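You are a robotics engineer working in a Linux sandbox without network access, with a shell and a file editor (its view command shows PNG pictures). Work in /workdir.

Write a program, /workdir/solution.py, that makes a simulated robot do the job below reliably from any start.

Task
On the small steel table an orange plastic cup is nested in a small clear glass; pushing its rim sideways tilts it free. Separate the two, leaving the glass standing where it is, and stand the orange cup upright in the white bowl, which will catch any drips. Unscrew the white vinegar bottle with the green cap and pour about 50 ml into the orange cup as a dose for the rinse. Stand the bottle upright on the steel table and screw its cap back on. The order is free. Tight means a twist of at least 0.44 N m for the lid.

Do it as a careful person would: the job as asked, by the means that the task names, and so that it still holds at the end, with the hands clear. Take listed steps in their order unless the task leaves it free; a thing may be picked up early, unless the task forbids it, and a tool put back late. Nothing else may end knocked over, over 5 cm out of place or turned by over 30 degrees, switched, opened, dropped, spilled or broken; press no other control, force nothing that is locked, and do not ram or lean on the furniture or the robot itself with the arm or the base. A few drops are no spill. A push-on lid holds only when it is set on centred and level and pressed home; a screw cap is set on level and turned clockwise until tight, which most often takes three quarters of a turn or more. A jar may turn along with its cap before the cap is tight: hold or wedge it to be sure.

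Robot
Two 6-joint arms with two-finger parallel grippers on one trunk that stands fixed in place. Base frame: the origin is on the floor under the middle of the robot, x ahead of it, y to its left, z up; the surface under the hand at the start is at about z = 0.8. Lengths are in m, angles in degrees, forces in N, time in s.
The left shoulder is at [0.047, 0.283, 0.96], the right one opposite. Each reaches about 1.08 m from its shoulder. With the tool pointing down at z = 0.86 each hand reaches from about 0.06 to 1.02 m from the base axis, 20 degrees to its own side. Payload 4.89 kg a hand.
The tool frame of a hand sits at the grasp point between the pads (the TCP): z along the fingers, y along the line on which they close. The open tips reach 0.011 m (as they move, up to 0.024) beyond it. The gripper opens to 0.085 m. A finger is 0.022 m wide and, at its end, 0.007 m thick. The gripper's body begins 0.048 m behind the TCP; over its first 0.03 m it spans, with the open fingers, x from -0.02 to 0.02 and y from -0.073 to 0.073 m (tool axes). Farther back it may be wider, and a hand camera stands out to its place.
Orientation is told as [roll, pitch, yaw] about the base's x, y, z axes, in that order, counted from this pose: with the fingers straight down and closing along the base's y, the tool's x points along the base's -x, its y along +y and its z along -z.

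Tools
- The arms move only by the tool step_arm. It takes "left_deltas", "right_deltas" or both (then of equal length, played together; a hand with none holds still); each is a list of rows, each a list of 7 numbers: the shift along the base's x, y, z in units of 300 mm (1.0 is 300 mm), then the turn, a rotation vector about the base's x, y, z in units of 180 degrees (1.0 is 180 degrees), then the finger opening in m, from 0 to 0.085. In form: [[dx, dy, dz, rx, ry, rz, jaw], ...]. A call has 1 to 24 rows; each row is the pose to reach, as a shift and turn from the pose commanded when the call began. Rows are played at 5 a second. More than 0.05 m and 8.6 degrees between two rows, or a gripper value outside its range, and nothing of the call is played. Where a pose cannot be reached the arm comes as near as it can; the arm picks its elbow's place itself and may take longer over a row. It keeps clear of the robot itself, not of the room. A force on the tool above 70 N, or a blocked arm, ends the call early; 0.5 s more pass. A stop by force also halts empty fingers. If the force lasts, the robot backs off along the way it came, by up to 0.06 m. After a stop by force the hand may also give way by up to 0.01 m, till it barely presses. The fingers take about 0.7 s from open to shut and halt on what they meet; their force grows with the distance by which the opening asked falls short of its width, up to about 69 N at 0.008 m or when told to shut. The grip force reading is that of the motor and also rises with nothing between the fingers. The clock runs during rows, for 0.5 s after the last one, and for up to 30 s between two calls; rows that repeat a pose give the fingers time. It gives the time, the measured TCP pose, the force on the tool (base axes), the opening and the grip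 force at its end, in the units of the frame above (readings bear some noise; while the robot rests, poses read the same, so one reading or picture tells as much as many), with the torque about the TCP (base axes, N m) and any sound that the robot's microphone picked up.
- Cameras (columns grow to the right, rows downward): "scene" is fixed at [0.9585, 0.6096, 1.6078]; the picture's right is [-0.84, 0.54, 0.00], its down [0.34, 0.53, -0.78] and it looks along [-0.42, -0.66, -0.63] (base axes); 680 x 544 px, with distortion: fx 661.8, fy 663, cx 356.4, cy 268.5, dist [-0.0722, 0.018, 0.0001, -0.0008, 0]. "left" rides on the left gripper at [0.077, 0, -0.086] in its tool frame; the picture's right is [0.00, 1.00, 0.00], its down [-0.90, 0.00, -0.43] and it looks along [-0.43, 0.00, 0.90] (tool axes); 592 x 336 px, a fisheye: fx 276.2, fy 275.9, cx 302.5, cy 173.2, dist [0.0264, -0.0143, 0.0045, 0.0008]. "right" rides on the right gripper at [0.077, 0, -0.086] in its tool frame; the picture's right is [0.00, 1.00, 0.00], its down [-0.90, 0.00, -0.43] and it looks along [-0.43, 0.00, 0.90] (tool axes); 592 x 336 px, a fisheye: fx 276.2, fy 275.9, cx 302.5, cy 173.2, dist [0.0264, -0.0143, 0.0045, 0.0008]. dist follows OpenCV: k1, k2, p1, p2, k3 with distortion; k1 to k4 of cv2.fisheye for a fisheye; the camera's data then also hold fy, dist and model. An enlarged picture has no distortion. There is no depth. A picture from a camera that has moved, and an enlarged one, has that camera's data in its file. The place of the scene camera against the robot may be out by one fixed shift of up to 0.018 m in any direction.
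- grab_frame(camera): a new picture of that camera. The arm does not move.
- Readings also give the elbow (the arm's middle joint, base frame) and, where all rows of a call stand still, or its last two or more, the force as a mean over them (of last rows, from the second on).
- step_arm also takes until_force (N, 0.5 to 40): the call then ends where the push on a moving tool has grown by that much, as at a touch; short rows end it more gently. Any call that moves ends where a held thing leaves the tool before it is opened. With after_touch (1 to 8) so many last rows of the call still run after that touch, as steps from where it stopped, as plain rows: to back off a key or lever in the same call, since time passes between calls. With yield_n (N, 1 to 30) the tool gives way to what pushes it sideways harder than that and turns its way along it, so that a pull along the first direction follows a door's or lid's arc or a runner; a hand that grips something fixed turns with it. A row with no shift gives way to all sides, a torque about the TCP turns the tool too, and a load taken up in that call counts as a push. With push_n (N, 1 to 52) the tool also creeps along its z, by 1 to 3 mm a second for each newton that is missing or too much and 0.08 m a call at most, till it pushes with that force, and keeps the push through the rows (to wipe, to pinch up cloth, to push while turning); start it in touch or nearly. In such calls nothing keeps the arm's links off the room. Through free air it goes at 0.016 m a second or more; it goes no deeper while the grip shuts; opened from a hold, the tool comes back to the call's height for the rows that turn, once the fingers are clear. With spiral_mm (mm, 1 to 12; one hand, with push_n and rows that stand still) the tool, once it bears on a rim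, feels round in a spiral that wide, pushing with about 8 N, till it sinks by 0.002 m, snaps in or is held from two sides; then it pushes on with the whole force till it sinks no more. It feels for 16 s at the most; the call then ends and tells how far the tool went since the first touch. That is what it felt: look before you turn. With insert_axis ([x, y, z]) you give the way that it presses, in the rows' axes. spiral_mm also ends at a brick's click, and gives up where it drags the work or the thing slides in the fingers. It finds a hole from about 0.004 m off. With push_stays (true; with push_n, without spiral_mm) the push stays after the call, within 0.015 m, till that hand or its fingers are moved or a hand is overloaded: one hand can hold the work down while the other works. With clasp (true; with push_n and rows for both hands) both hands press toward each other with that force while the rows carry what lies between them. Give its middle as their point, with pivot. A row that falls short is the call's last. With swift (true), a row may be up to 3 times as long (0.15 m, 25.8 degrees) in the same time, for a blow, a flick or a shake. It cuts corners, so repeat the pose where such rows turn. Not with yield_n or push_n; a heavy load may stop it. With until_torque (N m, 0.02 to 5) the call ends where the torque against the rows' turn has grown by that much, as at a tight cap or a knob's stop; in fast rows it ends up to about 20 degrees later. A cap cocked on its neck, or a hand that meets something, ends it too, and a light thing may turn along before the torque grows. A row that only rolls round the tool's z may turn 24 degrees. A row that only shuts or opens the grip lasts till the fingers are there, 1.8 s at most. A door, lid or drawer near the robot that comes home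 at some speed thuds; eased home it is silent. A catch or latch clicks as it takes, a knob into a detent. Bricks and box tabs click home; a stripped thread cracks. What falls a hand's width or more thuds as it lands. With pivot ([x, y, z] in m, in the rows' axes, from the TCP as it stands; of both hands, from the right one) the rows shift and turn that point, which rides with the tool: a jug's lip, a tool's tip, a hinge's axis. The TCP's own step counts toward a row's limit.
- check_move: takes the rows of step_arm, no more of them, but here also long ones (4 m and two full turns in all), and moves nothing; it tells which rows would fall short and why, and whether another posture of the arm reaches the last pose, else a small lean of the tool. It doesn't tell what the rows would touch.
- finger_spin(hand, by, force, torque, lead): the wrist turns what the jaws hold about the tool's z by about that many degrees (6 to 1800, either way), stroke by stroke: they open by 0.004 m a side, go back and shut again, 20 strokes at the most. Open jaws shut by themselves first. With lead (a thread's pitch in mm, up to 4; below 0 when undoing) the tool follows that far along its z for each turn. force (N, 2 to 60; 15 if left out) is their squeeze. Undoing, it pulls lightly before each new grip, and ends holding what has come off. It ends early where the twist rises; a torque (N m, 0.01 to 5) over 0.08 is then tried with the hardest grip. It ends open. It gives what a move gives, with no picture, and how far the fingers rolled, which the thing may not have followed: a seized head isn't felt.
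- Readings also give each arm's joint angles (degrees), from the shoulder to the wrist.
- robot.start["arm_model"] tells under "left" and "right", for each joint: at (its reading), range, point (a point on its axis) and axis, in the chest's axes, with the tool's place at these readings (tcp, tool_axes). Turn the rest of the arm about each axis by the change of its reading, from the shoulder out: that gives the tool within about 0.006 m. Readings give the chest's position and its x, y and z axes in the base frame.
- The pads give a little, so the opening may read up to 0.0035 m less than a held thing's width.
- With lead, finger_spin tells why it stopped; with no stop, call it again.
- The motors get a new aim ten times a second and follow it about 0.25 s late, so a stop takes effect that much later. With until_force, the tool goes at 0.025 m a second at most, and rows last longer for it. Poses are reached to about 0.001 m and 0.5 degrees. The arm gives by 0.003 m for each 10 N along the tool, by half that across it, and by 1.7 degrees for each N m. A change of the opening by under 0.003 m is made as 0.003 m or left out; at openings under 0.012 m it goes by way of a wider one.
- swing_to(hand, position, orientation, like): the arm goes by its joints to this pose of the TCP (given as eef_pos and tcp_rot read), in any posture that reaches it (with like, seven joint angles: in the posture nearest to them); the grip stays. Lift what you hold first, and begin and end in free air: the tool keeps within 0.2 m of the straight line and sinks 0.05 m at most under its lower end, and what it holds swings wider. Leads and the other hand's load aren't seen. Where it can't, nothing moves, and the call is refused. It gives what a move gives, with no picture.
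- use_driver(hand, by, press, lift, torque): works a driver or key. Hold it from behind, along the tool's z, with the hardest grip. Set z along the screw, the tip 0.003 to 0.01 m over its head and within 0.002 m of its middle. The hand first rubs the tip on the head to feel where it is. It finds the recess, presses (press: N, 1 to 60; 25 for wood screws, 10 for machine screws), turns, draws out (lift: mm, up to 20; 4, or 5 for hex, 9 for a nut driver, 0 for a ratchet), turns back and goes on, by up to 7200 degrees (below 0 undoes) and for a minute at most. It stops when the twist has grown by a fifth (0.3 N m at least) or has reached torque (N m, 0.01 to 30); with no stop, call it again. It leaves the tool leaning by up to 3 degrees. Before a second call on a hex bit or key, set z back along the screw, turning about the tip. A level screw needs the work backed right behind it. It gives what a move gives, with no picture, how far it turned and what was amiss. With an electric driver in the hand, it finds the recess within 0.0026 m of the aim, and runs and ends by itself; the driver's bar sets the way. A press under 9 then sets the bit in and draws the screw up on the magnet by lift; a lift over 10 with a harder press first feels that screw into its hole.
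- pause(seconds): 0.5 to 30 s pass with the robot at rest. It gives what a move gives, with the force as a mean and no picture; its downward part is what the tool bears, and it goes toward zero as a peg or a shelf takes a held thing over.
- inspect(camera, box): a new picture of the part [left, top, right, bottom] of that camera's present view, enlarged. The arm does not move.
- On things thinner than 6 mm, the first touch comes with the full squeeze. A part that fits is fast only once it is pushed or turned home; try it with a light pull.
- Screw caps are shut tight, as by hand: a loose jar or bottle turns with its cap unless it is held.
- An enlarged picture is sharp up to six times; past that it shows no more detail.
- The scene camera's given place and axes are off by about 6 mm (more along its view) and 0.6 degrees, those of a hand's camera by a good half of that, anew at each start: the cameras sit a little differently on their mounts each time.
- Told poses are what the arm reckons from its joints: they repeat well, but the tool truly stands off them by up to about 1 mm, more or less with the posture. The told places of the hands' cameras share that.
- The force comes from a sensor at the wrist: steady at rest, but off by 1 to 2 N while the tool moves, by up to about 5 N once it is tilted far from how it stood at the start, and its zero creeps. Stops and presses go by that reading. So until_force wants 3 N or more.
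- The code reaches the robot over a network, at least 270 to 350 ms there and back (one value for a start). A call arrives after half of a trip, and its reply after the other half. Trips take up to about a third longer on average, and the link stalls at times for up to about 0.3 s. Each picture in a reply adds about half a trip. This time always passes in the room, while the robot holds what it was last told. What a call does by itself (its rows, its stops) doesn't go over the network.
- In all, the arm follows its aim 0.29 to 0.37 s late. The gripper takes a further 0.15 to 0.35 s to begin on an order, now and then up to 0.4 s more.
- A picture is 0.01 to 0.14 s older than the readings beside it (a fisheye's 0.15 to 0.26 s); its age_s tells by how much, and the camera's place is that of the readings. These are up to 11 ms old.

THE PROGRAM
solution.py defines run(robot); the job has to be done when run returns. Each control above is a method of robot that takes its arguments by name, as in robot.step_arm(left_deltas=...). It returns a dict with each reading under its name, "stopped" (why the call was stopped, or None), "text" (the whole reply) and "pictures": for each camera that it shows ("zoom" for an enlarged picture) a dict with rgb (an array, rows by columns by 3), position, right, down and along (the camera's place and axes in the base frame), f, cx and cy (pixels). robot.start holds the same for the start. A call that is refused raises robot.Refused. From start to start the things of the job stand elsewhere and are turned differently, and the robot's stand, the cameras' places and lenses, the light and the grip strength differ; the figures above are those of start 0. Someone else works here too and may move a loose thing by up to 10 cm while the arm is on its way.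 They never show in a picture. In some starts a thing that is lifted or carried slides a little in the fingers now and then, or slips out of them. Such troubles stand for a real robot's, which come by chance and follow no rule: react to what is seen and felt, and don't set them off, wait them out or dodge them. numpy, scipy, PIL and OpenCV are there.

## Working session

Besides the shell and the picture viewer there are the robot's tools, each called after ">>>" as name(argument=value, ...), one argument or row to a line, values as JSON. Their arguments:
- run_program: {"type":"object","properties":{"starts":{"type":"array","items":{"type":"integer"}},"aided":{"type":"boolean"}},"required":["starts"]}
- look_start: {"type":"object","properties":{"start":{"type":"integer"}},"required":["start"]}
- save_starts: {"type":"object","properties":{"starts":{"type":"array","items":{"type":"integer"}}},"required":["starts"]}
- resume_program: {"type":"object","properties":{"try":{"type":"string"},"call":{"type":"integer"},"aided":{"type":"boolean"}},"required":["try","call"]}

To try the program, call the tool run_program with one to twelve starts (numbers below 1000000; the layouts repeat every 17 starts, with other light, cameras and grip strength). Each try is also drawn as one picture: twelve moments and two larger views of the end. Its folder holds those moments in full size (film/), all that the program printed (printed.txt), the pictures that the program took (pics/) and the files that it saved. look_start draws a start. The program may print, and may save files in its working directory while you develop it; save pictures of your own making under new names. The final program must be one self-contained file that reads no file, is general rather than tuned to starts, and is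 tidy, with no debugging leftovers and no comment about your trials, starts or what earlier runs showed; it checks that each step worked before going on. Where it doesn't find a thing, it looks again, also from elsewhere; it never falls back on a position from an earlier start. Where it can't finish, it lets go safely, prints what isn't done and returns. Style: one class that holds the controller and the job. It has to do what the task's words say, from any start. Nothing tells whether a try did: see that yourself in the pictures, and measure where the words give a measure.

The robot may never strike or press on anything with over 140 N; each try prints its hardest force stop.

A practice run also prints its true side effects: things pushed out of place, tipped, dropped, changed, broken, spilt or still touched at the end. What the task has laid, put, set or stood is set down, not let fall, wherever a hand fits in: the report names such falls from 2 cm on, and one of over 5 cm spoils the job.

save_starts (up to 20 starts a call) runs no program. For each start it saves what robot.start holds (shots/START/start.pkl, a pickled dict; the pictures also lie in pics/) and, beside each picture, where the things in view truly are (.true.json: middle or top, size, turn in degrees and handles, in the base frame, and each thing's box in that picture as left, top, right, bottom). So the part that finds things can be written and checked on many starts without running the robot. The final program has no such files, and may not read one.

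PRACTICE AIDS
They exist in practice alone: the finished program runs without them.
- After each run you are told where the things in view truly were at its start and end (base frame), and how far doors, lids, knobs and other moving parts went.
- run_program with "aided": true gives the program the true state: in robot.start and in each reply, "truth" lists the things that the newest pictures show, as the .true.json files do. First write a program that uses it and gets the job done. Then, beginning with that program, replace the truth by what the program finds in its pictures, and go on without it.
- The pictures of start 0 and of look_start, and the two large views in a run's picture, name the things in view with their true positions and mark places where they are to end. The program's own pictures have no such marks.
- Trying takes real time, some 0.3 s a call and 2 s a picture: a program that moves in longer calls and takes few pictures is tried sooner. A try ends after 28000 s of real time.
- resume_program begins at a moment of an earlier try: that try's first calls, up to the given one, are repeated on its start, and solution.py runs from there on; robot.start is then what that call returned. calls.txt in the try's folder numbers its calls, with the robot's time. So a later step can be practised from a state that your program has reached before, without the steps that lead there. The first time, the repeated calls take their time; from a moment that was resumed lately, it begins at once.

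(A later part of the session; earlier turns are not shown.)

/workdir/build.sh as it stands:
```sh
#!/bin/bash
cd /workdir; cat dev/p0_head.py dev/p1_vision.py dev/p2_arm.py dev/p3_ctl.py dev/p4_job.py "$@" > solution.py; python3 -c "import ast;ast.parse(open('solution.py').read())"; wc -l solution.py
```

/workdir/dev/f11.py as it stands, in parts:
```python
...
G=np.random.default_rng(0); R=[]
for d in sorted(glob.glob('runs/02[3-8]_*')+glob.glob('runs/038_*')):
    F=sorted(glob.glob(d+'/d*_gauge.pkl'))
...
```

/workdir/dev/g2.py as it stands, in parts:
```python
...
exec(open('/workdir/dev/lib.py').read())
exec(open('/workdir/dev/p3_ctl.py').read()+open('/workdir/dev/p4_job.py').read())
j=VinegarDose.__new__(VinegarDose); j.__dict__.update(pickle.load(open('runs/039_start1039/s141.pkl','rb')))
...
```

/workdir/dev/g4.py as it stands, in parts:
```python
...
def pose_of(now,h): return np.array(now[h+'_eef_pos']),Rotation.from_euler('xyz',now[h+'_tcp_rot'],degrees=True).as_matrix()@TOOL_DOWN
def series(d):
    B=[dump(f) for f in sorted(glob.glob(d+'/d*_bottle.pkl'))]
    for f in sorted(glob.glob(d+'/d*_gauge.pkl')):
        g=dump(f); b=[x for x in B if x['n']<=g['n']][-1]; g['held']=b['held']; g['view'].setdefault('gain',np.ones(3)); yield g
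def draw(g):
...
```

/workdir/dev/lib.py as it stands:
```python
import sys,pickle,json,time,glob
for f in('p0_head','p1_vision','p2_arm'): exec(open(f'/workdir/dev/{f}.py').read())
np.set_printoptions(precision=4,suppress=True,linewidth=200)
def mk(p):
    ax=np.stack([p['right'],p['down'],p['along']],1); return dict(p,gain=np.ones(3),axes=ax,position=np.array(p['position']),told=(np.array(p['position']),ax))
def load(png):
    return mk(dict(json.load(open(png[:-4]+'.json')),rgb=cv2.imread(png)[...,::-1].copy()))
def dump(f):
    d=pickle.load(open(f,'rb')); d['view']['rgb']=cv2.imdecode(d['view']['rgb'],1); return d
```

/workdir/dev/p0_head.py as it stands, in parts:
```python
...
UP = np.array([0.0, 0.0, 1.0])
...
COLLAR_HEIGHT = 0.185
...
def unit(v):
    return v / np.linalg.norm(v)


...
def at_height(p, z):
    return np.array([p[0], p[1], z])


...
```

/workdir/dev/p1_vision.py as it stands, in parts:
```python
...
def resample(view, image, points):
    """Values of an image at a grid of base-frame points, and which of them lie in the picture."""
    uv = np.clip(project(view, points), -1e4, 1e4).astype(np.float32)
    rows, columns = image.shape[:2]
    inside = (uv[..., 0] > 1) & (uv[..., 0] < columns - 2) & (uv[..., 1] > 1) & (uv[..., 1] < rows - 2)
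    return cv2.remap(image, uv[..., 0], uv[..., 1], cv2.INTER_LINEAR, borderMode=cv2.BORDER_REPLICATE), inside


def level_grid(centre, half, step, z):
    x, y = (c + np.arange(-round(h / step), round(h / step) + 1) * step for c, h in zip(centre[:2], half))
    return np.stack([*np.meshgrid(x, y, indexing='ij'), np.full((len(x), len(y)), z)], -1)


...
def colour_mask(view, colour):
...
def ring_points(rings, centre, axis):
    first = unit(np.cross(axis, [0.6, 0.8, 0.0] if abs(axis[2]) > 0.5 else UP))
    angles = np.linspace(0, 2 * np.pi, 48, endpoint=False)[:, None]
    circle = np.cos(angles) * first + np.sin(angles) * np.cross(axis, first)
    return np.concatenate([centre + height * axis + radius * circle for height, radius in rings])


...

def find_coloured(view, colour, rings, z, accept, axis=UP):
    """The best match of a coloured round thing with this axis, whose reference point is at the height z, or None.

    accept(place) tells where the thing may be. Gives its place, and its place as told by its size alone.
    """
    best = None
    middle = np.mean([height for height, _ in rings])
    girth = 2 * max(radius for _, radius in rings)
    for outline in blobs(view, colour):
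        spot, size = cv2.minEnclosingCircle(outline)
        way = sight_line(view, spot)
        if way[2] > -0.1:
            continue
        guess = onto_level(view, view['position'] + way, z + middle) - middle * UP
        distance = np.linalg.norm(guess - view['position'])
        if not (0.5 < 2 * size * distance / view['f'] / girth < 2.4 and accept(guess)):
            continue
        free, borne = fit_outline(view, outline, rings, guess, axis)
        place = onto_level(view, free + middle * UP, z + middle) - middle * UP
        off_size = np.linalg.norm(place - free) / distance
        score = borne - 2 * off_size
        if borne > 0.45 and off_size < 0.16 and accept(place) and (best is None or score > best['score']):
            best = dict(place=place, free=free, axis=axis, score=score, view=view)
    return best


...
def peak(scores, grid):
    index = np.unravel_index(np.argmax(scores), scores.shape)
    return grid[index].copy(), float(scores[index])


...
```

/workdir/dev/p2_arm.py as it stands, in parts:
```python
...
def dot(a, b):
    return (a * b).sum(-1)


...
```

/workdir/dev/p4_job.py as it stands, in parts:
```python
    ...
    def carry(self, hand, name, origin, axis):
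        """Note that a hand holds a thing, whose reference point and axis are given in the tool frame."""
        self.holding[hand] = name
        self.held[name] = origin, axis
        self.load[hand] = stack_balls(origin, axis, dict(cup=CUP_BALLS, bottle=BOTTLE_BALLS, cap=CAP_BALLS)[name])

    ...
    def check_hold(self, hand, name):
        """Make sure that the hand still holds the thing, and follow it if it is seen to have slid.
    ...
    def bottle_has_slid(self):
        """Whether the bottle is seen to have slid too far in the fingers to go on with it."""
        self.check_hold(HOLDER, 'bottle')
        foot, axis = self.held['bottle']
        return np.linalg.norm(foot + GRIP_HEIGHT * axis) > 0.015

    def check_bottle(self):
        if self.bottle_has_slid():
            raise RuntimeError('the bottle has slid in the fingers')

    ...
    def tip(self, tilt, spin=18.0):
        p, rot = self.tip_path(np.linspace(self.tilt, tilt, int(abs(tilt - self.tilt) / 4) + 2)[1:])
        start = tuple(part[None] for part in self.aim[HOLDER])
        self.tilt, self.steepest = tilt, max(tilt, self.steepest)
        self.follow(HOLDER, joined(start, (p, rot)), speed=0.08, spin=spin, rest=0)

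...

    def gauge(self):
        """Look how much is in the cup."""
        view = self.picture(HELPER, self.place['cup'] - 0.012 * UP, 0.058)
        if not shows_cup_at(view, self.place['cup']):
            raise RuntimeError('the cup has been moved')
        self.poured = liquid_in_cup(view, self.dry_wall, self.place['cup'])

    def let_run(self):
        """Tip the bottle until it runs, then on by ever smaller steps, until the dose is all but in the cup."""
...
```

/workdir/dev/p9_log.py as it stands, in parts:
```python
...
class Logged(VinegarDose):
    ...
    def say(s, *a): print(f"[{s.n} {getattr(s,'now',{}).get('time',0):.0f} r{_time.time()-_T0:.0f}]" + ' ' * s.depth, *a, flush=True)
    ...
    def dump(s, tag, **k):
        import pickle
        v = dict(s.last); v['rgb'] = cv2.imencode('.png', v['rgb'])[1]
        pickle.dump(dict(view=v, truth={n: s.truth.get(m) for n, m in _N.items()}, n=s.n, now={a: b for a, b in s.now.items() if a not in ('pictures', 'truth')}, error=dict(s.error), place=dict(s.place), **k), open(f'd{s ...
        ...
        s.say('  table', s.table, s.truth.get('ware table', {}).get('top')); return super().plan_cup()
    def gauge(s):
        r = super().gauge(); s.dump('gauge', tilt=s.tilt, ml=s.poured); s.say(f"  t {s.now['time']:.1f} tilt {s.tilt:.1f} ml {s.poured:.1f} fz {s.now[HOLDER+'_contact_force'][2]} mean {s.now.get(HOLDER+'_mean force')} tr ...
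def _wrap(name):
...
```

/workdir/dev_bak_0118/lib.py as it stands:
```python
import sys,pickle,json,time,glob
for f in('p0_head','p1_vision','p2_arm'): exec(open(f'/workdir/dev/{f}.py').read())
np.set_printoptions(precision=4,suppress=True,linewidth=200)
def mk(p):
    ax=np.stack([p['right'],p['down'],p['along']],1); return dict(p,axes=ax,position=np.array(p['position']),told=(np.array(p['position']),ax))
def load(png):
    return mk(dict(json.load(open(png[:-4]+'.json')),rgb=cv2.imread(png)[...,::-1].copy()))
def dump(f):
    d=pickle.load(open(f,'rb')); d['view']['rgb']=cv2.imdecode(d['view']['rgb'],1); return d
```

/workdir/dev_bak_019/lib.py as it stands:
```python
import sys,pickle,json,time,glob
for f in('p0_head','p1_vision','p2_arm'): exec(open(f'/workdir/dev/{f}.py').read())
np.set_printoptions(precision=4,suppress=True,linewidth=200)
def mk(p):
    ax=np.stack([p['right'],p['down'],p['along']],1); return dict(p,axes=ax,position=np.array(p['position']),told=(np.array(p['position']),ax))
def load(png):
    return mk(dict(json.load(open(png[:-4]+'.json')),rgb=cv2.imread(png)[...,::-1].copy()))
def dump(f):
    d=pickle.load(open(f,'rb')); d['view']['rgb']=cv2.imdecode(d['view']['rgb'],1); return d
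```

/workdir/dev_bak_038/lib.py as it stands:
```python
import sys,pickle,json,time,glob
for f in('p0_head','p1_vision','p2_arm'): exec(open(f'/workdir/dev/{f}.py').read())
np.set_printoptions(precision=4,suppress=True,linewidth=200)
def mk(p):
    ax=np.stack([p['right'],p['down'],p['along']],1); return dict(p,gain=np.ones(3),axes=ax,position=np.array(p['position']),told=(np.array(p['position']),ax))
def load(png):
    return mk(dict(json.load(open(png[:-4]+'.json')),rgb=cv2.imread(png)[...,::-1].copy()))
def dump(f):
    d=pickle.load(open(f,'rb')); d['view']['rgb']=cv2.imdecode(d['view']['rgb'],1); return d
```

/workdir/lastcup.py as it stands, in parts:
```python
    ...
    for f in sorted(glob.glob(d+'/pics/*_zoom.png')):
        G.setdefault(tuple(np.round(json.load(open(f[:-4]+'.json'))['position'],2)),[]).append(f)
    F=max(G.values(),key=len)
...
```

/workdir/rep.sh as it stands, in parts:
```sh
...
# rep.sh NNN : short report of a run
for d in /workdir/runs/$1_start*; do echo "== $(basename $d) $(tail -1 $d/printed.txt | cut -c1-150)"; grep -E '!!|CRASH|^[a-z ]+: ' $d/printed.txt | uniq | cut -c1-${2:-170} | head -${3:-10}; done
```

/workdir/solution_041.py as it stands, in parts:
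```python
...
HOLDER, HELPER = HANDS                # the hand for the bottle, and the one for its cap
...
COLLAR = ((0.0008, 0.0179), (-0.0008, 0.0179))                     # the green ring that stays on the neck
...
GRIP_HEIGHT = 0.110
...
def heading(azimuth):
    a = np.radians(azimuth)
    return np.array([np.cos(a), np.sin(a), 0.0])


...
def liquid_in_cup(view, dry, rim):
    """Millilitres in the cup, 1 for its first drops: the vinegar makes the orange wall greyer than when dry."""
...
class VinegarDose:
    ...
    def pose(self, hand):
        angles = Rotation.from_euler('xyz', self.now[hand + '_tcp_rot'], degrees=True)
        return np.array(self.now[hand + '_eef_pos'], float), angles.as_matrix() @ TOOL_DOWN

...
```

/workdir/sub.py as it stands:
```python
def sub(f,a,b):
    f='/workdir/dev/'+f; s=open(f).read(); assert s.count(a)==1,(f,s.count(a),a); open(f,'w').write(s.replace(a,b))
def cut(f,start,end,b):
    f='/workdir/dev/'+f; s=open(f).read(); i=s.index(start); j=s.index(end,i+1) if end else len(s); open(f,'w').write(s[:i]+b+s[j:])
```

View /workdir/m2.png

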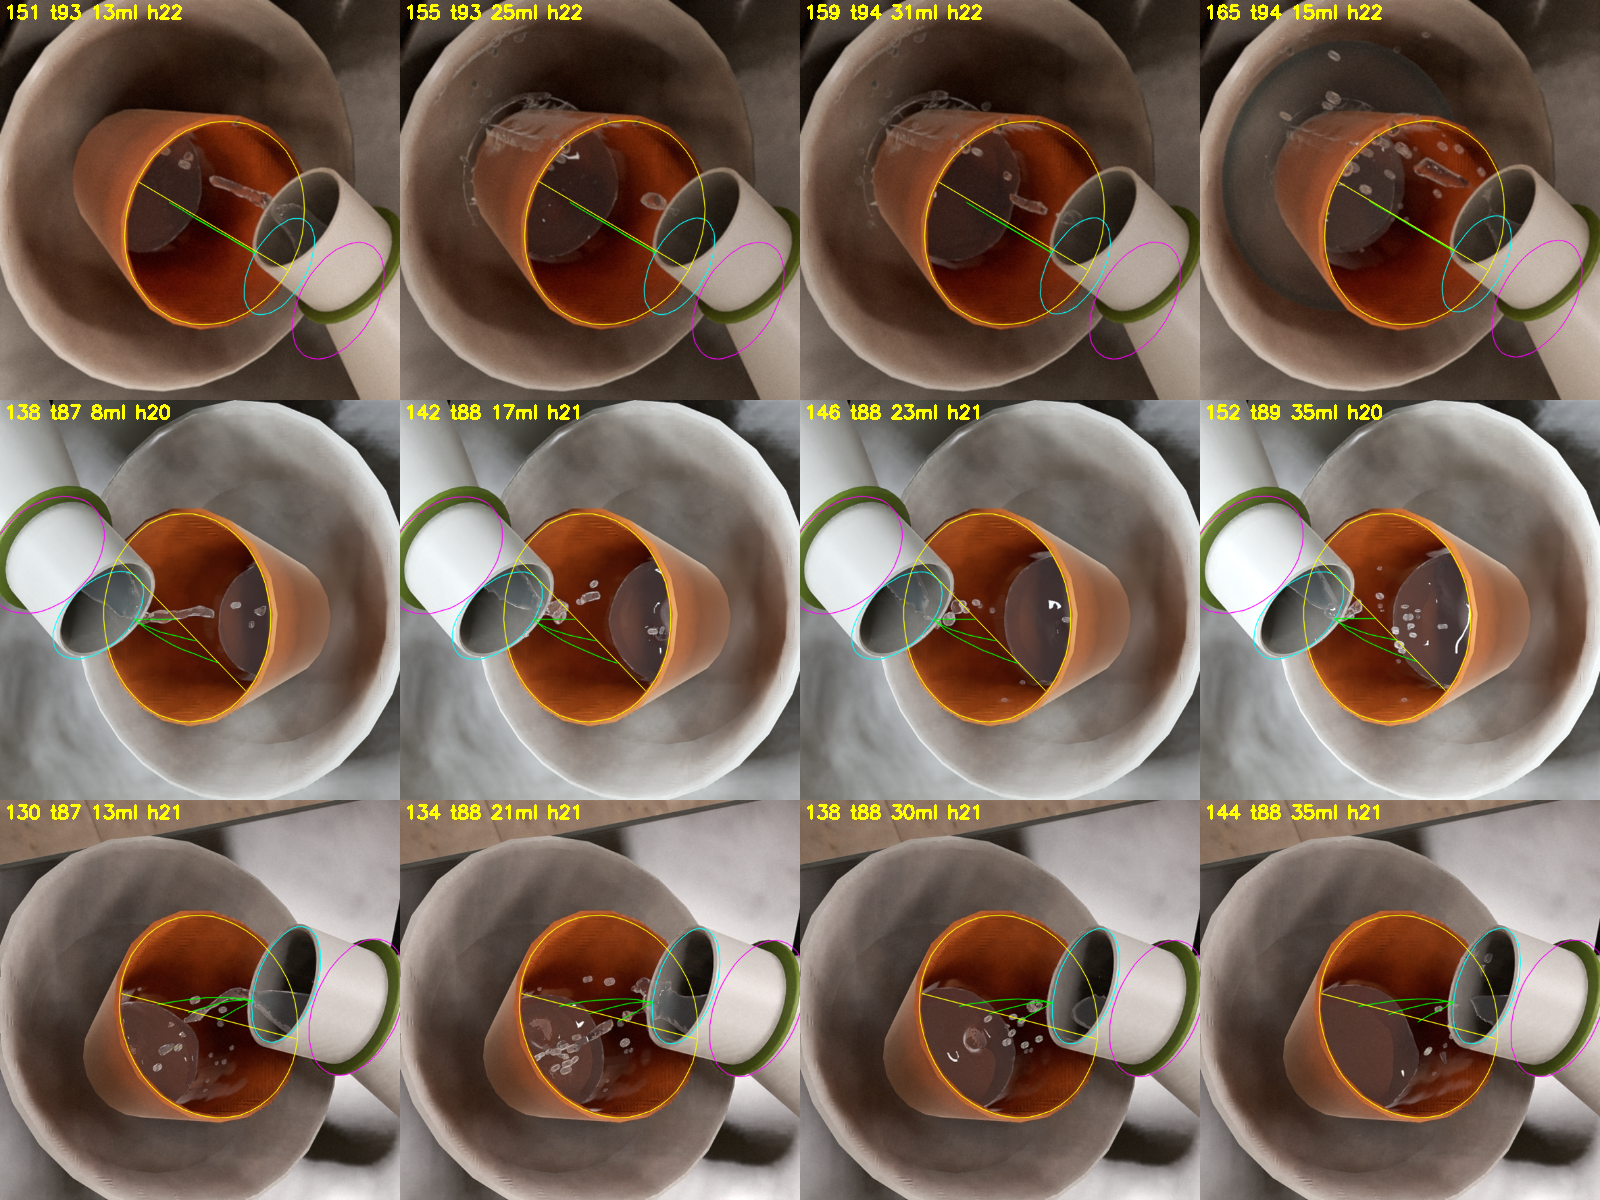

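```bash
cd /workdir
cp -r dev dev_bak_042; cat > dev/g5.py <<'E'
__name__='x'; import sys; A=sys.argv[1:]; sys.argv=sys.argv[:1]
exec(open('/workdir/dev/g4.py').read())
def collar_offset(view, centre, axis):
    ring = ring_points([(0.0, 0.0175)], centre, axis)
    arc = ring[dot(ring - centre, view['position'] - ring) > 0]
    shifts = level_grid((0, 0), (0.025, 0.025), 0.0005, 0.0)
    pixels = 0.001 * view['f'] / np.linalg.norm(centre - view['position'])
    mask = colour_mask(view, 'green').astype(np.float32)
    thin = cv2.GaussianBlur(mask, (0, 0), 0.7 * pixels) - cv2.GaussianBlur(mask, (0, 0), 4 * pixels)
    green, inside = resample(view, thin, shifts.reshape(-1, 1, 3) + arc)
    return peak((green * inside).mean(1).reshape(shifts.shape[:2]), shifts)
if A:
 for d in sorted(glob.glob('runs/02[3-8]_*')+glob.glob('runs/03[89]_*')+glob.glob('runs/042_*'))[int(A[0])::2]:
    if len(glob.glob(d+'/d*_gauge.pkl'))<10: continue
    R_=[]
    for g in list(series(d))[::2]:
        p,R=pose_of(g['now'],'left'); foot,ax=g['held']; up=R@ax; c=p+R@foot+COLLAR_HEIGHT*up
        s,sc=collar_offset(g['view'],c,up); ahead=unit(at_height(up,0))
        R_.append((g['tilt'],sc,1000*s@ahead,1000*s@np.cross(UP,ahead)))
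    R_=np.array(R_); ok=R_[:,1]>0.25; late=R_[:,0]>R_[:,0].max()-12
    print(d[5:].replace('start',''),f'ok {ok.mean():.2f} late {ok[late].mean():.2f} sc {np.median(R_[late,1]):.2f}', *(['ahead',np.percentile(R_[ok,2],[0,50,100]).round(0),'side',np.percentile(R_[ok,3],[0,50,100]).round(0)] if ok.any() else []),'slid' if 'slid bottle' in open(d+'/printed.txt').read() else '',flush=True)
E
(OMP_NUM_THREADS=1 python3 dev/g5.py 0 > /tmp/a.txt 2>&1 & OMP_NUM_THREADS=1 python3 dev/g5.py 1 > /tmp/b.txt 2>&1; wait); cat /tmp/a.txt /tmp/b.txt | sort
```

```text
                    ~~~~~~~~^^^^^^^^^^^^^^^^^^^^^^^^^^^^^^^^^^^^^^^^^^^^
                    ~~~~~~~~^^^^^^^^^^^^^^^^^^^^^^^^^^^^^^^^^^^^^^^^^^^^
         ~~~~~~~~~~~~~^^^^^^^^^^^^^^^^
         ~~~~~~~~~~~~~^^^^^^^^^^^^^^^^
    green, inside = resample(view, thin, shifts.reshape(-1, 1, 3) + arc)
    green, inside = resample(view, thin, shifts.reshape(-1, 1, 3) + arc)
    s,sc=collar_offset(g['view'],c,up); ahead=unit(at_height(up,0))
    s,sc=collar_offset(g['view'],c,up); ahead=unit(at_height(up,0))
  File "/workdir/dev/g5.py", line 10, in collar_offset
  File "/workdir/dev/g5.py", line 10, in collar_offset
  File "/workdir/dev/g5.py", line 18, in <module>
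  File "/workdir/dev/g5.py", line 18, in <module>
  File "<string>", line 51, in resample
  File "<string>", line 51, in resample
023_112 ok 0.72 late 1.00 sc 0.57 ahead [-1. -0.  0.] side [5. 6. 6.] slid
023_117 ok 0.85 late 1.00 sc 0.44 ahead [1. 1. 2.] side [-1. -0.  0.] slid
023_119 ok 0.80 late 1.00 sc 0.53 ahead [-1.  0.  1.] side [-2.  0.  2.] 
Traceback (most recent call last):
Traceback (most recent call last):
cv2.error: OpenCV(4.12.0) /io/opencv/modules/imgproc/src/imgwarp.cpp:1703: error: (-215:Assertion failed) !_map1.empty() in function 'remap'
cv2.error: OpenCV(4.12.0) /io/opencv/modules/imgproc/src/imgwarp.cpp:1703: error: (-215:Assertion failed) !_map1.empty() in function 'remap'
```

```bash
cd /workdir; sed -i "s/    arc = ring\[dot(ring - centre, view\['position'\] - ring) > 0\]/    arc = ring[np.argsort(np.linalg.norm(ring - view['position'], axis=1))[:28]]/" dev/g5.py; (OMP_NUM_THREADS=1 python3 dev/g5.py 0 > /tmp/a.txt 2>&1 & OMP_NUM_THREADS=1 python3 dev/g5.py 1 > /tmp/b.txt 2>&1; wait); cat /tmp/a.txt /tmp/b.txt | sort | sed 's/\. / /g;s/\.\]/]/g;s/  */ /g;s/ahead/a/;s/side/s/'
```

```text
023_110 ok 0.60 late 0.92 sc 0.32 a [0 1 3] s [-1 -0 -0] 
023_112 ok 0.72 late 1.00 sc 0.53 a [-2 -1 -0] s [6 6 6] slid
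023_116 ok 0.76 late 1.00 sc 0.32 a [2 3 4] s [-3 -2 -2] 
023_117 ok 0.85 late 1.00 sc 0.36 a [1 1 2] s [-0 0 1] slid
023_118 ok 0.67 late 1.00 sc 0.37 a [1 4 5] s [-0 0 1] 
023_119 ok 0.70 late 1.00 sc 0.49 a [0 0 2] s [-1 0 0] 
023_120 ok 0.80 late 1.00 sc 0.35 a [0 1 2] s [-2 -1 -1] 
023_121 ok 0.76 late 1.00 sc 0.54 a [1 2 3] s [0 1 1] 
023_122 ok 0.84 late 1.00 sc 0.51 a [-2 -1 1] s [-1 -1 1] slid
023_123 ok 0.86 late 1.00 sc 0.43 a [0 2 2] s [0 1 4] 
023_124 ok 0.96 late 1.00 sc 0.55 a [1 1 2] s [0 1 5] 
023_20 ok 0.84 late 1.00 sc 0.50 a [-1 0 2] s [-2 -1 1] 
024_125 ok 0.67 late 1.00 sc 0.44 a [3 4 5] s [-2 -1 -1] slid
024_127 ok 0.71 late 1.00 sc 0.40 a [3 5 5] s [-0 0 1] 
024_128 ok 0.60 late 0.92 sc 0.32 a [3 4 5] s [-2 -1 -1] 
024_130 ok 0.67 late 1.00 sc 0.38 a [1 2 3] s [0 1 1] 
025_125 ok 0.68 late 1.00 sc 0.41 a [4 5 5] s [-3 -2 -1] 
025_126 ok 0.76 late 1.00 sc 0.37 a [-1 -0 0] s [-0 16 29] 
025_128 ok 1.00 late 1.00 sc 0.54 a [-0 0 0] s [-1 0 2] 
025_129 ok 0.86 late 1.00 sc 0.45 a [0 1 2] s [-4 -3 -1] 
025_130 ok 0.65 late 1.00 sc 0.44 a [1 1 3] s [0 1 1] 
027_201 ok 0.76 late 1.00 sc 0.51 a [-2 1 2] s [4 5 5] slid
027_207 ok 0.85 late 1.00 sc 0.48 a [3 4 4] s [-5 -4 -1] slid
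027_209 ok 0.95 late 1.00 sc 0.53 a [-0 0 1] s [-2 -1 3] slid
028_113 ok 0.76 late 1.00 sc 0.51 a [1 1 2] s [0 1 1] slid
028_205 ok 0.79 late 1.00 sc 0.36 a [-0 1 4] s [-0 0 2] slid
028_210 ok 0.47 late 0.80 sc 0.30 a [2 5 5] s [-1 1 1] slid
038_1029 ok 0.95 late 1.00 sc 0.55 a [-0 0 1] s [0 0 2] 
038_1039 ok 0.64 late 1.00 sc 0.49 a [-0 2 4] s [-4 -4 3] slid
038_1073 ok 0.90 late 1.00 sc 0.50 a [-2 -0 0] s [-1 2 2] 
038_1085 ok 0.75 late 1.00 sc 0.34 a [0 1 2] s [-1 -0 -0] slid
038_1090 ok 0.90 late 1.00 sc 0.42 a [0 0 1] s [-4 1 2] 
038_1107 ok 0.94 late 1.00 sc 0.53 a [0 0 1] s [-1 1 1] 
038_1116 ok 0.81 late 1.00 sc 0.51 a [2 3 4] s [-0 1 2] slid
038_1125 ok 0.84 late 1.00 sc 0.50 a [0 3 3] s [-2 -1 1] slid
038_1126 ok 0.85 late 1.00 sc 0.42 a [2 3 4] s [-4 -3 -1] 
038_1136 ok 0.79 late 1.00 sc 0.42 a [1 4 5] s [-1 0 1] 
038_917344 ok 0.95 late 1.00 sc 0.56 a [0 1 2] s [-3 -2 0] slid
039_1039 ok 0.71 late 1.00 sc 0.40 a [2 2 3] s [-1 -0 1] slid
042_1008 ok 1.00 late 1.00 sc 0.56 a [0 2 2] s [-0 1 2] 
042_1017 ok 0.78 late 1.00 sc 0.42 a [0 2 4] s [2 3 4] 
042_1022 ok 0.94 late 1.00 sc 0.49 a [-1 -0 1] s [-1 3 4] 
042_1039 ok 0.81 late 1.00 sc 0.49 a [0 3 4] s [-11 -11 -10] slid
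042_1045 ok 0.61 late 0.92 sc 0.36 a [4 4 6] s [-1 -0 0] 
042_1091 ok 0.78 late 1.00 sc 0.51 a [-1 0 3] s [-1 -0 2] 
042_1094 ok 0.65 late 1.00 sc 0.41 a [2 3 4] s [-1 1 1] 
042_1109 ok 0.85 late 1.00 sc 0.43 a [3 4 5] s [-1 -1 2] 
042_1110 ok 0.95 late 1.00 sc 0.57 a [-1 0 1] s [-0 0 3] 
042_1134 ok 0.76 late 1.00 sc 0.45 a [1 2 4] s [-0 0 1] 
```

```bash
cd /workdir; cat > dev/g6.py <<'E'
import sys; sys.argv=sys.argv[:1]
exec(open('/workdir/dev/g5.py').read())
G=list(series('runs/025_start126')); T=[]
for g in G[::4]:
    p,R=pose_of(g['now'],'left'); foot,ax=g['held']; up=R@ax; c=p+R@foot+COLLAR_HEIGHT*up
    s,sc=collar_offset(g['view'],c,up); print(g['n'],round(g['tilt']),(s*1000).round(1),round(sc,2))
for i in (4,12,20,len(G)-2): T.append(draw(G[i]))
cv2.imwrite('m2.png',np.hstack(T))
E
python3 dev/g6.py
```

```text
112 50 [-25. -25.   0.] 0.0
122 62 [-25.  14.   0.] 0.17
131 71 [-25.  14.   0.] 0.25
140 78 [ 4.  -1.5  0. ] 0.22
150 83 [-5.   2.5  0. ] 0.31
159 89 [-10.5   5.5   0. ] 0.36
168 92 [-13.   7.   0.] 0.37
176 93 [-14.    7.5   0. ] 0.38
184 93 [-14.5   8.    0. ] 0.37
192 94 [-14.5   8.    0. ] 0.37
201 86 [-7.5  3.5  0. ] 0.34
```

View /workdir/m2.png

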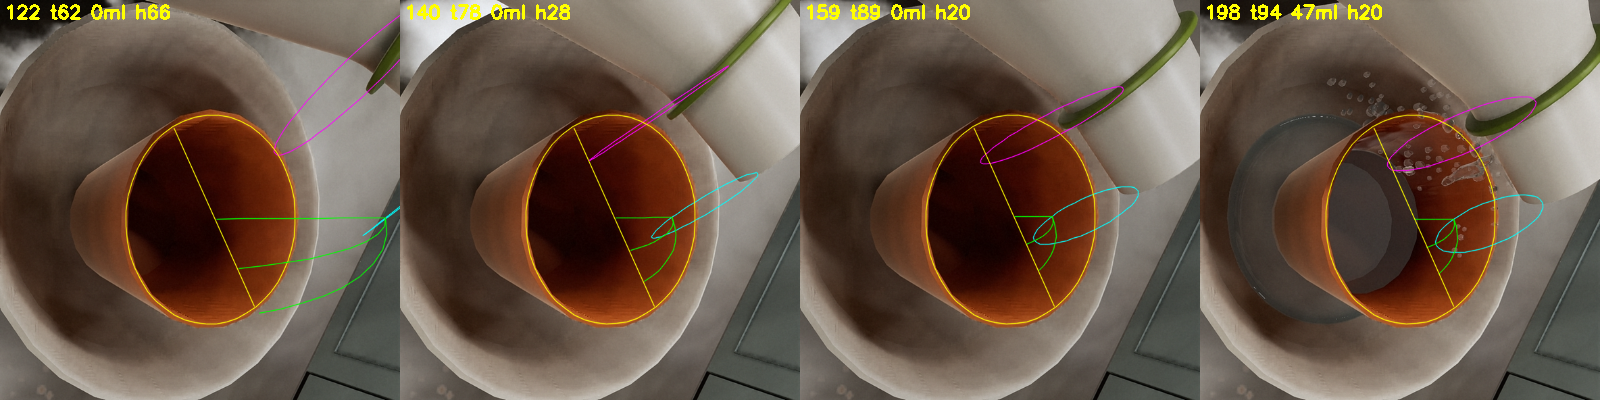

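```bash
cd /workdir; python3 - <<'E'
from sub import *
sub('p1_vision.py','''def find_coloured(view, colour,''','''def collar_shift(view, centre, axis):
    """The level shift from centre to where the collar of the tipped bottle is; None if it is not clearly seen."""
    ring = ring_points([(0.0, COLLAR[0][1] - 0.0004)], centre, axis)
    arc = ring[np.argsort(np.linalg.norm(ring - view['position'], axis=1))[:28]]
    shifts = level_grid((0, 0), (0.025, 0.025), 0.0005, 0.0)
    per_mm = 0.001 * view['f'] / np.linalg.norm(centre - view['position'])
    mask = colour_mask(view, 'green').astype(np.float32)
    thin = cv2.GaussianBlur(mask, (0, 0), 0.7 * per_mm) - cv2.GaussianBlur(mask, (0, 0), 4 * per_mm)
    green, inside = resample(view, thin, shifts.reshape(-1, 1, 3) + arc)
    shift, score = peak((green * inside).mean(1).reshape(shifts.shape[:2]), shifts)
    return shift if score > 0.3 else None


def find_coloured(view, colour,''')
sub('p4_job.py','''        """Whether the bottle is seen to have slid too far in the fingers to go on with it."""
        self.check_hold(HOLDER, 'bottle')
        foot, axis = self.held['bottle']
        return np.linalg.norm(foot + GRIP_HEIGHT * axis) > 0.015
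''','''        """Whether the bottle is seen to have slid or turned too far in the fingers to go on with it."""
        self.check_hold(HOLDER, 'bottle')
        foot, axis = self.held['bottle']
        return np.linalg.norm(foot + GRIP_HEIGHT * axis) > 0.015 or (self.grip_axes @ axis)[2] < np.cos(np.radians(12))
''')
sub('p4_job.py','''    def gauge(self):
        """Look how much is in the cup."""
''','''    def mend_aim(self, view):
        """If the bottle has turned in the fingers, so that the picture shows its collar aside, bring its lip back."""
        (p, rot), (foot, axis) = self.pose(HOLDER), self.held['bottle']
        shift = collar_shift(view, p + rot @ (foot + COLLAR_HEIGHT * axis), rot @ axis)
        aside = heading(self.tipping[0] + 90)
        if shift is not None and abs(shift @ aside) > 0.005:
            turned = unit((COLLAR_HEIGHT - GRIP_HEIGHT) * axis + np.clip(shift @ aside, -0.007, 0.007) * aside @ rot)
            self.carry(HOLDER, 'bottle', foot + GRIP_HEIGHT * (axis - turned), turned)
            self.check_bottle()
            self.tip(self.tilt, spin=10)

    def gauge(self):
        """Look how much is in the cup, and keep the bottle's lip over it."""
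''')
sub('p4_job.py','''        self.poured = liquid_in_cup(view, self.dry_wall, self.place['cup'])
''','''        self.poured = liquid_in_cup(view, self.dry_wall, self.place['cup'])
        self.mend_aim(view)
''')
sub('p9_log.py','''    def gauge(s):
        r = super().gauge(); s.dump('gauge', tilt=s.tilt, ml=s.poured); s.say(''','''    def mend_aim(s, view):
        s.dump('gauge', tilt=s.tilt, ml=s.poured); b = s.held['bottle'][1]; super().mend_aim(view)
        if np.linalg.norm(b - s.held['bottle'][1]) > 1e-6: s.say('!! aim mended', b, s.held['bottle'][1], 'at tilt', s.tilt)
    def gauge(s):
        r = super().gauge(); s.say(''')
E
cat > dev/g7.py <<'E'
import sys; A=sys.argv[1:]; sys.argv=sys.argv[:1]
exec(open('/workdir/dev/g4.py').read())
out=[]
for d in sorted(glob.glob('runs/02[3-8]_*')+glob.glob('runs/03[89]_*')+glob.glob('runs/042_*'))[int(A[0])::2]:
    if len(glob.glob(d+'/d*_gauge.pkl'))<10: continue
    first=flow=None; big=[]
    for g in series(d):
        p,R=pose_of(g['now'],'left'); foot,ax=g['held']; up=R@ax
        s=collar_shift(g['view'],p+R@foot+COLLAR_HEIGHT*up,up)
        if s is not None and first is None: first=g['tilt']
        if g['ml']>0 and flow is None: flow=g['tilt']
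        if s is not None and abs(x:=1000*s@np.cross(UP,unit(at_height(up,0))))>5: big.append(round(x))
    out.append(f"{d[5:].replace('start','')} {first and round(first)}/{flow and round(flow)}"+(f' {len(big)}x{min(big)}..{max(big)}' if big else ''))
print('; '.join(out))
E
(OMP_NUM_THREADS=1 python3 dev/g7.py 0 > /tmp/a.txt 2>&1 & OMP_NUM_THREADS=1 python3 dev/g7.py 1 > /tmp/b.txt 2>&1; wait); cat /tmp/a.txt /tmp/b.txt; ls runs/042_start1039/s*.pkl | tr '\n' ' '
```

```text
023_110 86/87; 023_116 82/89; 023_118 82/90; 023_120 79/89; 023_122 71/87; 023_124 62/90; 024_125 82/87; 024_127 80/89; 025_125 83/87; 025_128 53/89; 025_130 79/89; 027_207 69/87 1x-5..-5; 028_205 79/90; 038_1029 56/87; 038_1073 64/89; 038_1090 64/90 1x-6..-6; 038_1125 76/90; 038_1136 78/89; 039_1039 80/89; 042_1017 79/87; 042_1039 78/93 41x-11..-10; 042_1091 76/87; 042_1109 80/87; 042_1134 79/86
023_112 74/89 25x5..6; 023_117 71/86; 023_119 76/86; 023_121 73/87; 023_123 69/89; 023_20 76/87; 024_128 85/90; 024_130 80/87; 025_126 83/92 25x6..17; 025_129 67/87; 027_201 78/89 9x5..5; 027_209 59/89; 028_113 73/89; 028_210 87/89; 038_1039 74/None; 038_1085 80/87; 038_1107 56/87; 038_1116 64/90; 038_1126 69/90; 038_917344 59/89; 042_1008 53/90; 042_1022 59/87; 042_1045 83/87; 042_1094 80/87; 042_1110 62/86
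runs/042_start1039/s000.pkl runs/042_start1039/s018.pkl runs/042_start1039/s042.pkl runs/042_start1039/s052.pkl runs/042_start1039/s066.pkl runs/042_start1039/s073.pkl runs/042_start1039/s081.pkl runs/042_start1039/s208.pkl runs/042_start1039/s219.pkl runs/042_start1039/s228.pkl runs/042_start1039/s241.pkl runs/042_start1039/s246.pkl 
```

```bash
cd /workdir && ls && md5sum solution.py solution_041.py && cat build.sh && diff -r dev_bak_042 dev | grep -v '^Only' | head -150
```

```text
build.sh
dev
dev_bak_0118
dev_bak_019
dev_bak_038
dev_bak_042
endview.py
lastcup.py
m.png
m0.png
m1.png
m2.png
mk.sh
mont.py
pics
rep.sh
runs
shots
solution.py
solution_026.py
solution_029.py
solution_031.py
solution_041.py
start0
sub.py
summ.py
b7b941ff261acdb29058f60a0ced2fd0  solution.py
b7b941ff261acdb29058f60a0ced2fd0  solution_041.py
#!/bin/bash
cd /workdir; cat dev/p0_head.py dev/p1_vision.py dev/p2_arm.py dev/p3_ctl.py dev/p4_job.py "$@" > solution.py; python3 -c "import ast;ast.parse(open('solution.py').read())"; wc -l solution.py
diff -r dev_bak_042/p1_vision.py dev/p1_vision.py
140a141,153
> def collar_shift(view, centre, axis):
>     """The level shift from centre to where the collar of the tipped bottle is; None if it is not clearly seen."""
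>     ring = ring_points([(0.0, COLLAR[0][1] - 0.0004)], centre, axis)
>     arc = ring[np.argsort(np.linalg.norm(ring - view['position'], axis=1))[:28]]
>     shifts = level_grid((0, 0), (0.025, 0.025), 0.0005, 0.0)
>     per_mm = 0.001 * view['f'] / np.linalg.norm(centre - view['position'])
>     mask = colour_mask(view, 'green').astype(np.float32)
>     thin = cv2.GaussianBlur(mask, (0, 0), 0.7 * per_mm) - cv2.GaussianBlur(mask, (0, 0), 4 * per_mm)
>     green, inside = resample(view, thin, shifts.reshape(-1, 1, 3) + arc)
>     shift, score = peak((green * inside).mean(1).reshape(shifts.shape[:2]), shifts)
>     return shift if score > 0.3 else None
> 
> 
diff -r dev_bak_042/p4_job.py dev/p4_job.py
86c86
<         """Whether the bottle is seen to have slid too far in the fingers to go on with it."""
---
>         """Whether the bottle is seen to have slid or turned too far in the fingers to go on with it."""
89c89
<         return np.linalg.norm(foot + GRIP_HEIGHT * axis) > 0.015
---
>         return np.linalg.norm(foot + GRIP_HEIGHT * axis) > 0.015 or (self.grip_axes @ axis)[2] < np.cos(np.radians(12))
604a605,615
>     def mend_aim(self, view):
>         """If the bottle has turned in the fingers, so that the picture shows its collar aside, bring its lip back."""
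>         (p, rot), (foot, axis) = self.pose(HOLDER), self.held['bottle']
>         shift = collar_shift(view, p + rot @ (foot + COLLAR_HEIGHT * axis), rot @ axis)
>         aside = heading(self.tipping[0] + 90)
>         if shift is not None and abs(shift @ aside) > 0.005:
>             turned = unit((COLLAR_HEIGHT - GRIP_HEIGHT) * axis + np.clip(shift @ aside, -0.007, 0.007) * aside @ rot)
>             self.carry(HOLDER, 'bottle', foot + GRIP_HEIGHT * (axis - turned), turned)
>             self.check_bottle()
>             self.tip(self.tilt, spin=10)
> 
606c617
<         """Look how much is in the cup."""
---
>         """Look how much is in the cup, and keep the bottle's lip over it."""
610a622
>         self.mend_aim(view)
diff -r dev_bak_042/p9_log.py dev/p9_log.py
74a75,77
>     def mend_aim(s, view):
>         s.dump('gauge', tilt=s.tilt, ml=s.poured); b = s.held['bottle'][1]; super().mend_aim(view)
>         if np.linalg.norm(b - s.held['bottle'][1]) > 1e-6: s.say('!! aim mended', b, s.held['bottle'][1], 'at tilt', s.tilt)
76c79
<         r = super().gauge(); s.dump('gauge', tilt=s.tilt, ml=s.poured); s.say(f"  t {s.now['time']:.1f} tilt {s.tilt:.1f} ml {s.poured:.1f} fz {s.now[HOLDER+'_contact_force'][2]} mean {s.now.get(HOLDER+'_mean force')} true tilt {s.truth.get(_N['bottle'], {}).get('tilt')}")
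---
>         r = super().gauge(); s.say(f"  t {s.now['time']:.1f} tilt {s.tilt:.1f} ml {s.poured:.1f} fz {s.now[HOLDER+'_contact_force'][2]} mean {s.now.get(HOLDER+'_mean force')} true tilt {s.truth.get(_N['bottle'], {}).get('tilt')}")
```

```bash
cd /workdir && ls runs/042_start1039 | head -100 && grep -n RESUME -A8 dev/p9_log.py | head -80
```

```text
calls.txt
d037_cup.pkl
d042_cup.pkl
d046_cup.pkl
d049_cup.pkl
d073_cap.pkl
d076_cap.pkl
d085_bottle.pkl
d087_bottle.pkl
d089_bottle.pkl
d093_bottle.pkl
d095_gauge.pkl
d096_bottle.pkl
d098_gauge.pkl
d100_gauge.pkl
d102_gauge.pkl
d103_bottle.pkl
d105_gauge.pkl
d107_gauge.pkl
d109_gauge.pkl
d110_bottle.pkl
d112_gauge.pkl
d114_gauge.pkl
d116_gauge.pkl
d117_bottle.pkl
d119_gauge.pkl
d121_gauge.pkl
d123_gauge.pkl
d124_bottle.pkl
d126_gauge.pkl
d128_gauge.pkl
d130_gauge.pkl
d131_bottle.pkl
d133_gauge.pkl
d135_gauge.pkl
d137_gauge.pkl
d138_bottle.pkl
d140_gauge.pkl
d142_gauge.pkl
d144_gauge.pkl
d145_bottle.pkl
d147_gauge.pkl
d149_gauge.pkl
d151_gauge.pkl
d153_gauge.pkl
d155_gauge.pkl
d157_gauge.pkl
d159_gauge.pkl
d161_gauge.pkl
d163_gauge.pkl
d165_gauge.pkl
d167_gauge.pkl
d169_gauge.pkl
d171_gauge.pkl
d173_gauge.pkl
d175_gauge.pkl
d177_gauge.pkl
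d179_gauge.pkl
d181_gauge.pkl
d183_gauge.pkl
d185_gauge.pkl
d187_gauge.pkl
d189_gauge.pkl
d191_gauge.pkl
d193_gauge.pkl
d195_gauge.pkl
d197_gauge.pkl
d199_gauge.pkl
d201_gauge.pkl
d203_gauge.pkl
d205_gauge.pkl
d208_gauge.pkl
d212_bottle.pkl
d228_cap.pkl
d230_cap.pkl
d233_cap.pkl
d236_cap.pkl
film
film.png
pics
printed.txt
s000.pkl
s018.pkl
s042.pkl
s052.pkl
s066.pkl
s073.pkl
s081.pkl
s208.pkl
s219.pkl
s228.pkl
s241.pkl
s246.pkl
solution.py
8:RESUME = None
9-class Logged(VinegarDose):
10-    def __init__(s, robot):
11-        s.truth = {}; s.n = 0; s.depth = 0; s.upd(robot.start); super().__init__(robot)
12-    def upd(s, r):
13-        for t in r.get('truth', []):
14-            if t['name'] == 'lid' and t['centre'][0] > 0.8 and abs(t['centre'][2] - 1.11) < 0.03: continue
15-            old = s.truth.get(t['name'])
16-            short = {v: k for k, v in _N.items()}.get(t['name'])
--
90:    if RESUME:
91-        import pickle
92:        job = Logged.__new__(Logged); job.__dict__.update(pickle.load(open(RESUME, 'rb'))); job.robot = robot; job.now = robot.start
93-    else: job = Logged(robot)
94-    try: job.work()
95-    except Exception as e: print('CRASH', repr(e), [(f.name, f.lineno) for f in _tb.extract_tb(e.__traceback__) if f.name != 'f'])
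96-    print(' ' * 1900 + '|')
97-    print('END', job.to_do, f'poured {job.poured:.1f} t {job.now["time"]:.0f} calls {job.n} cpu {_time.process_time():.0f}')
```

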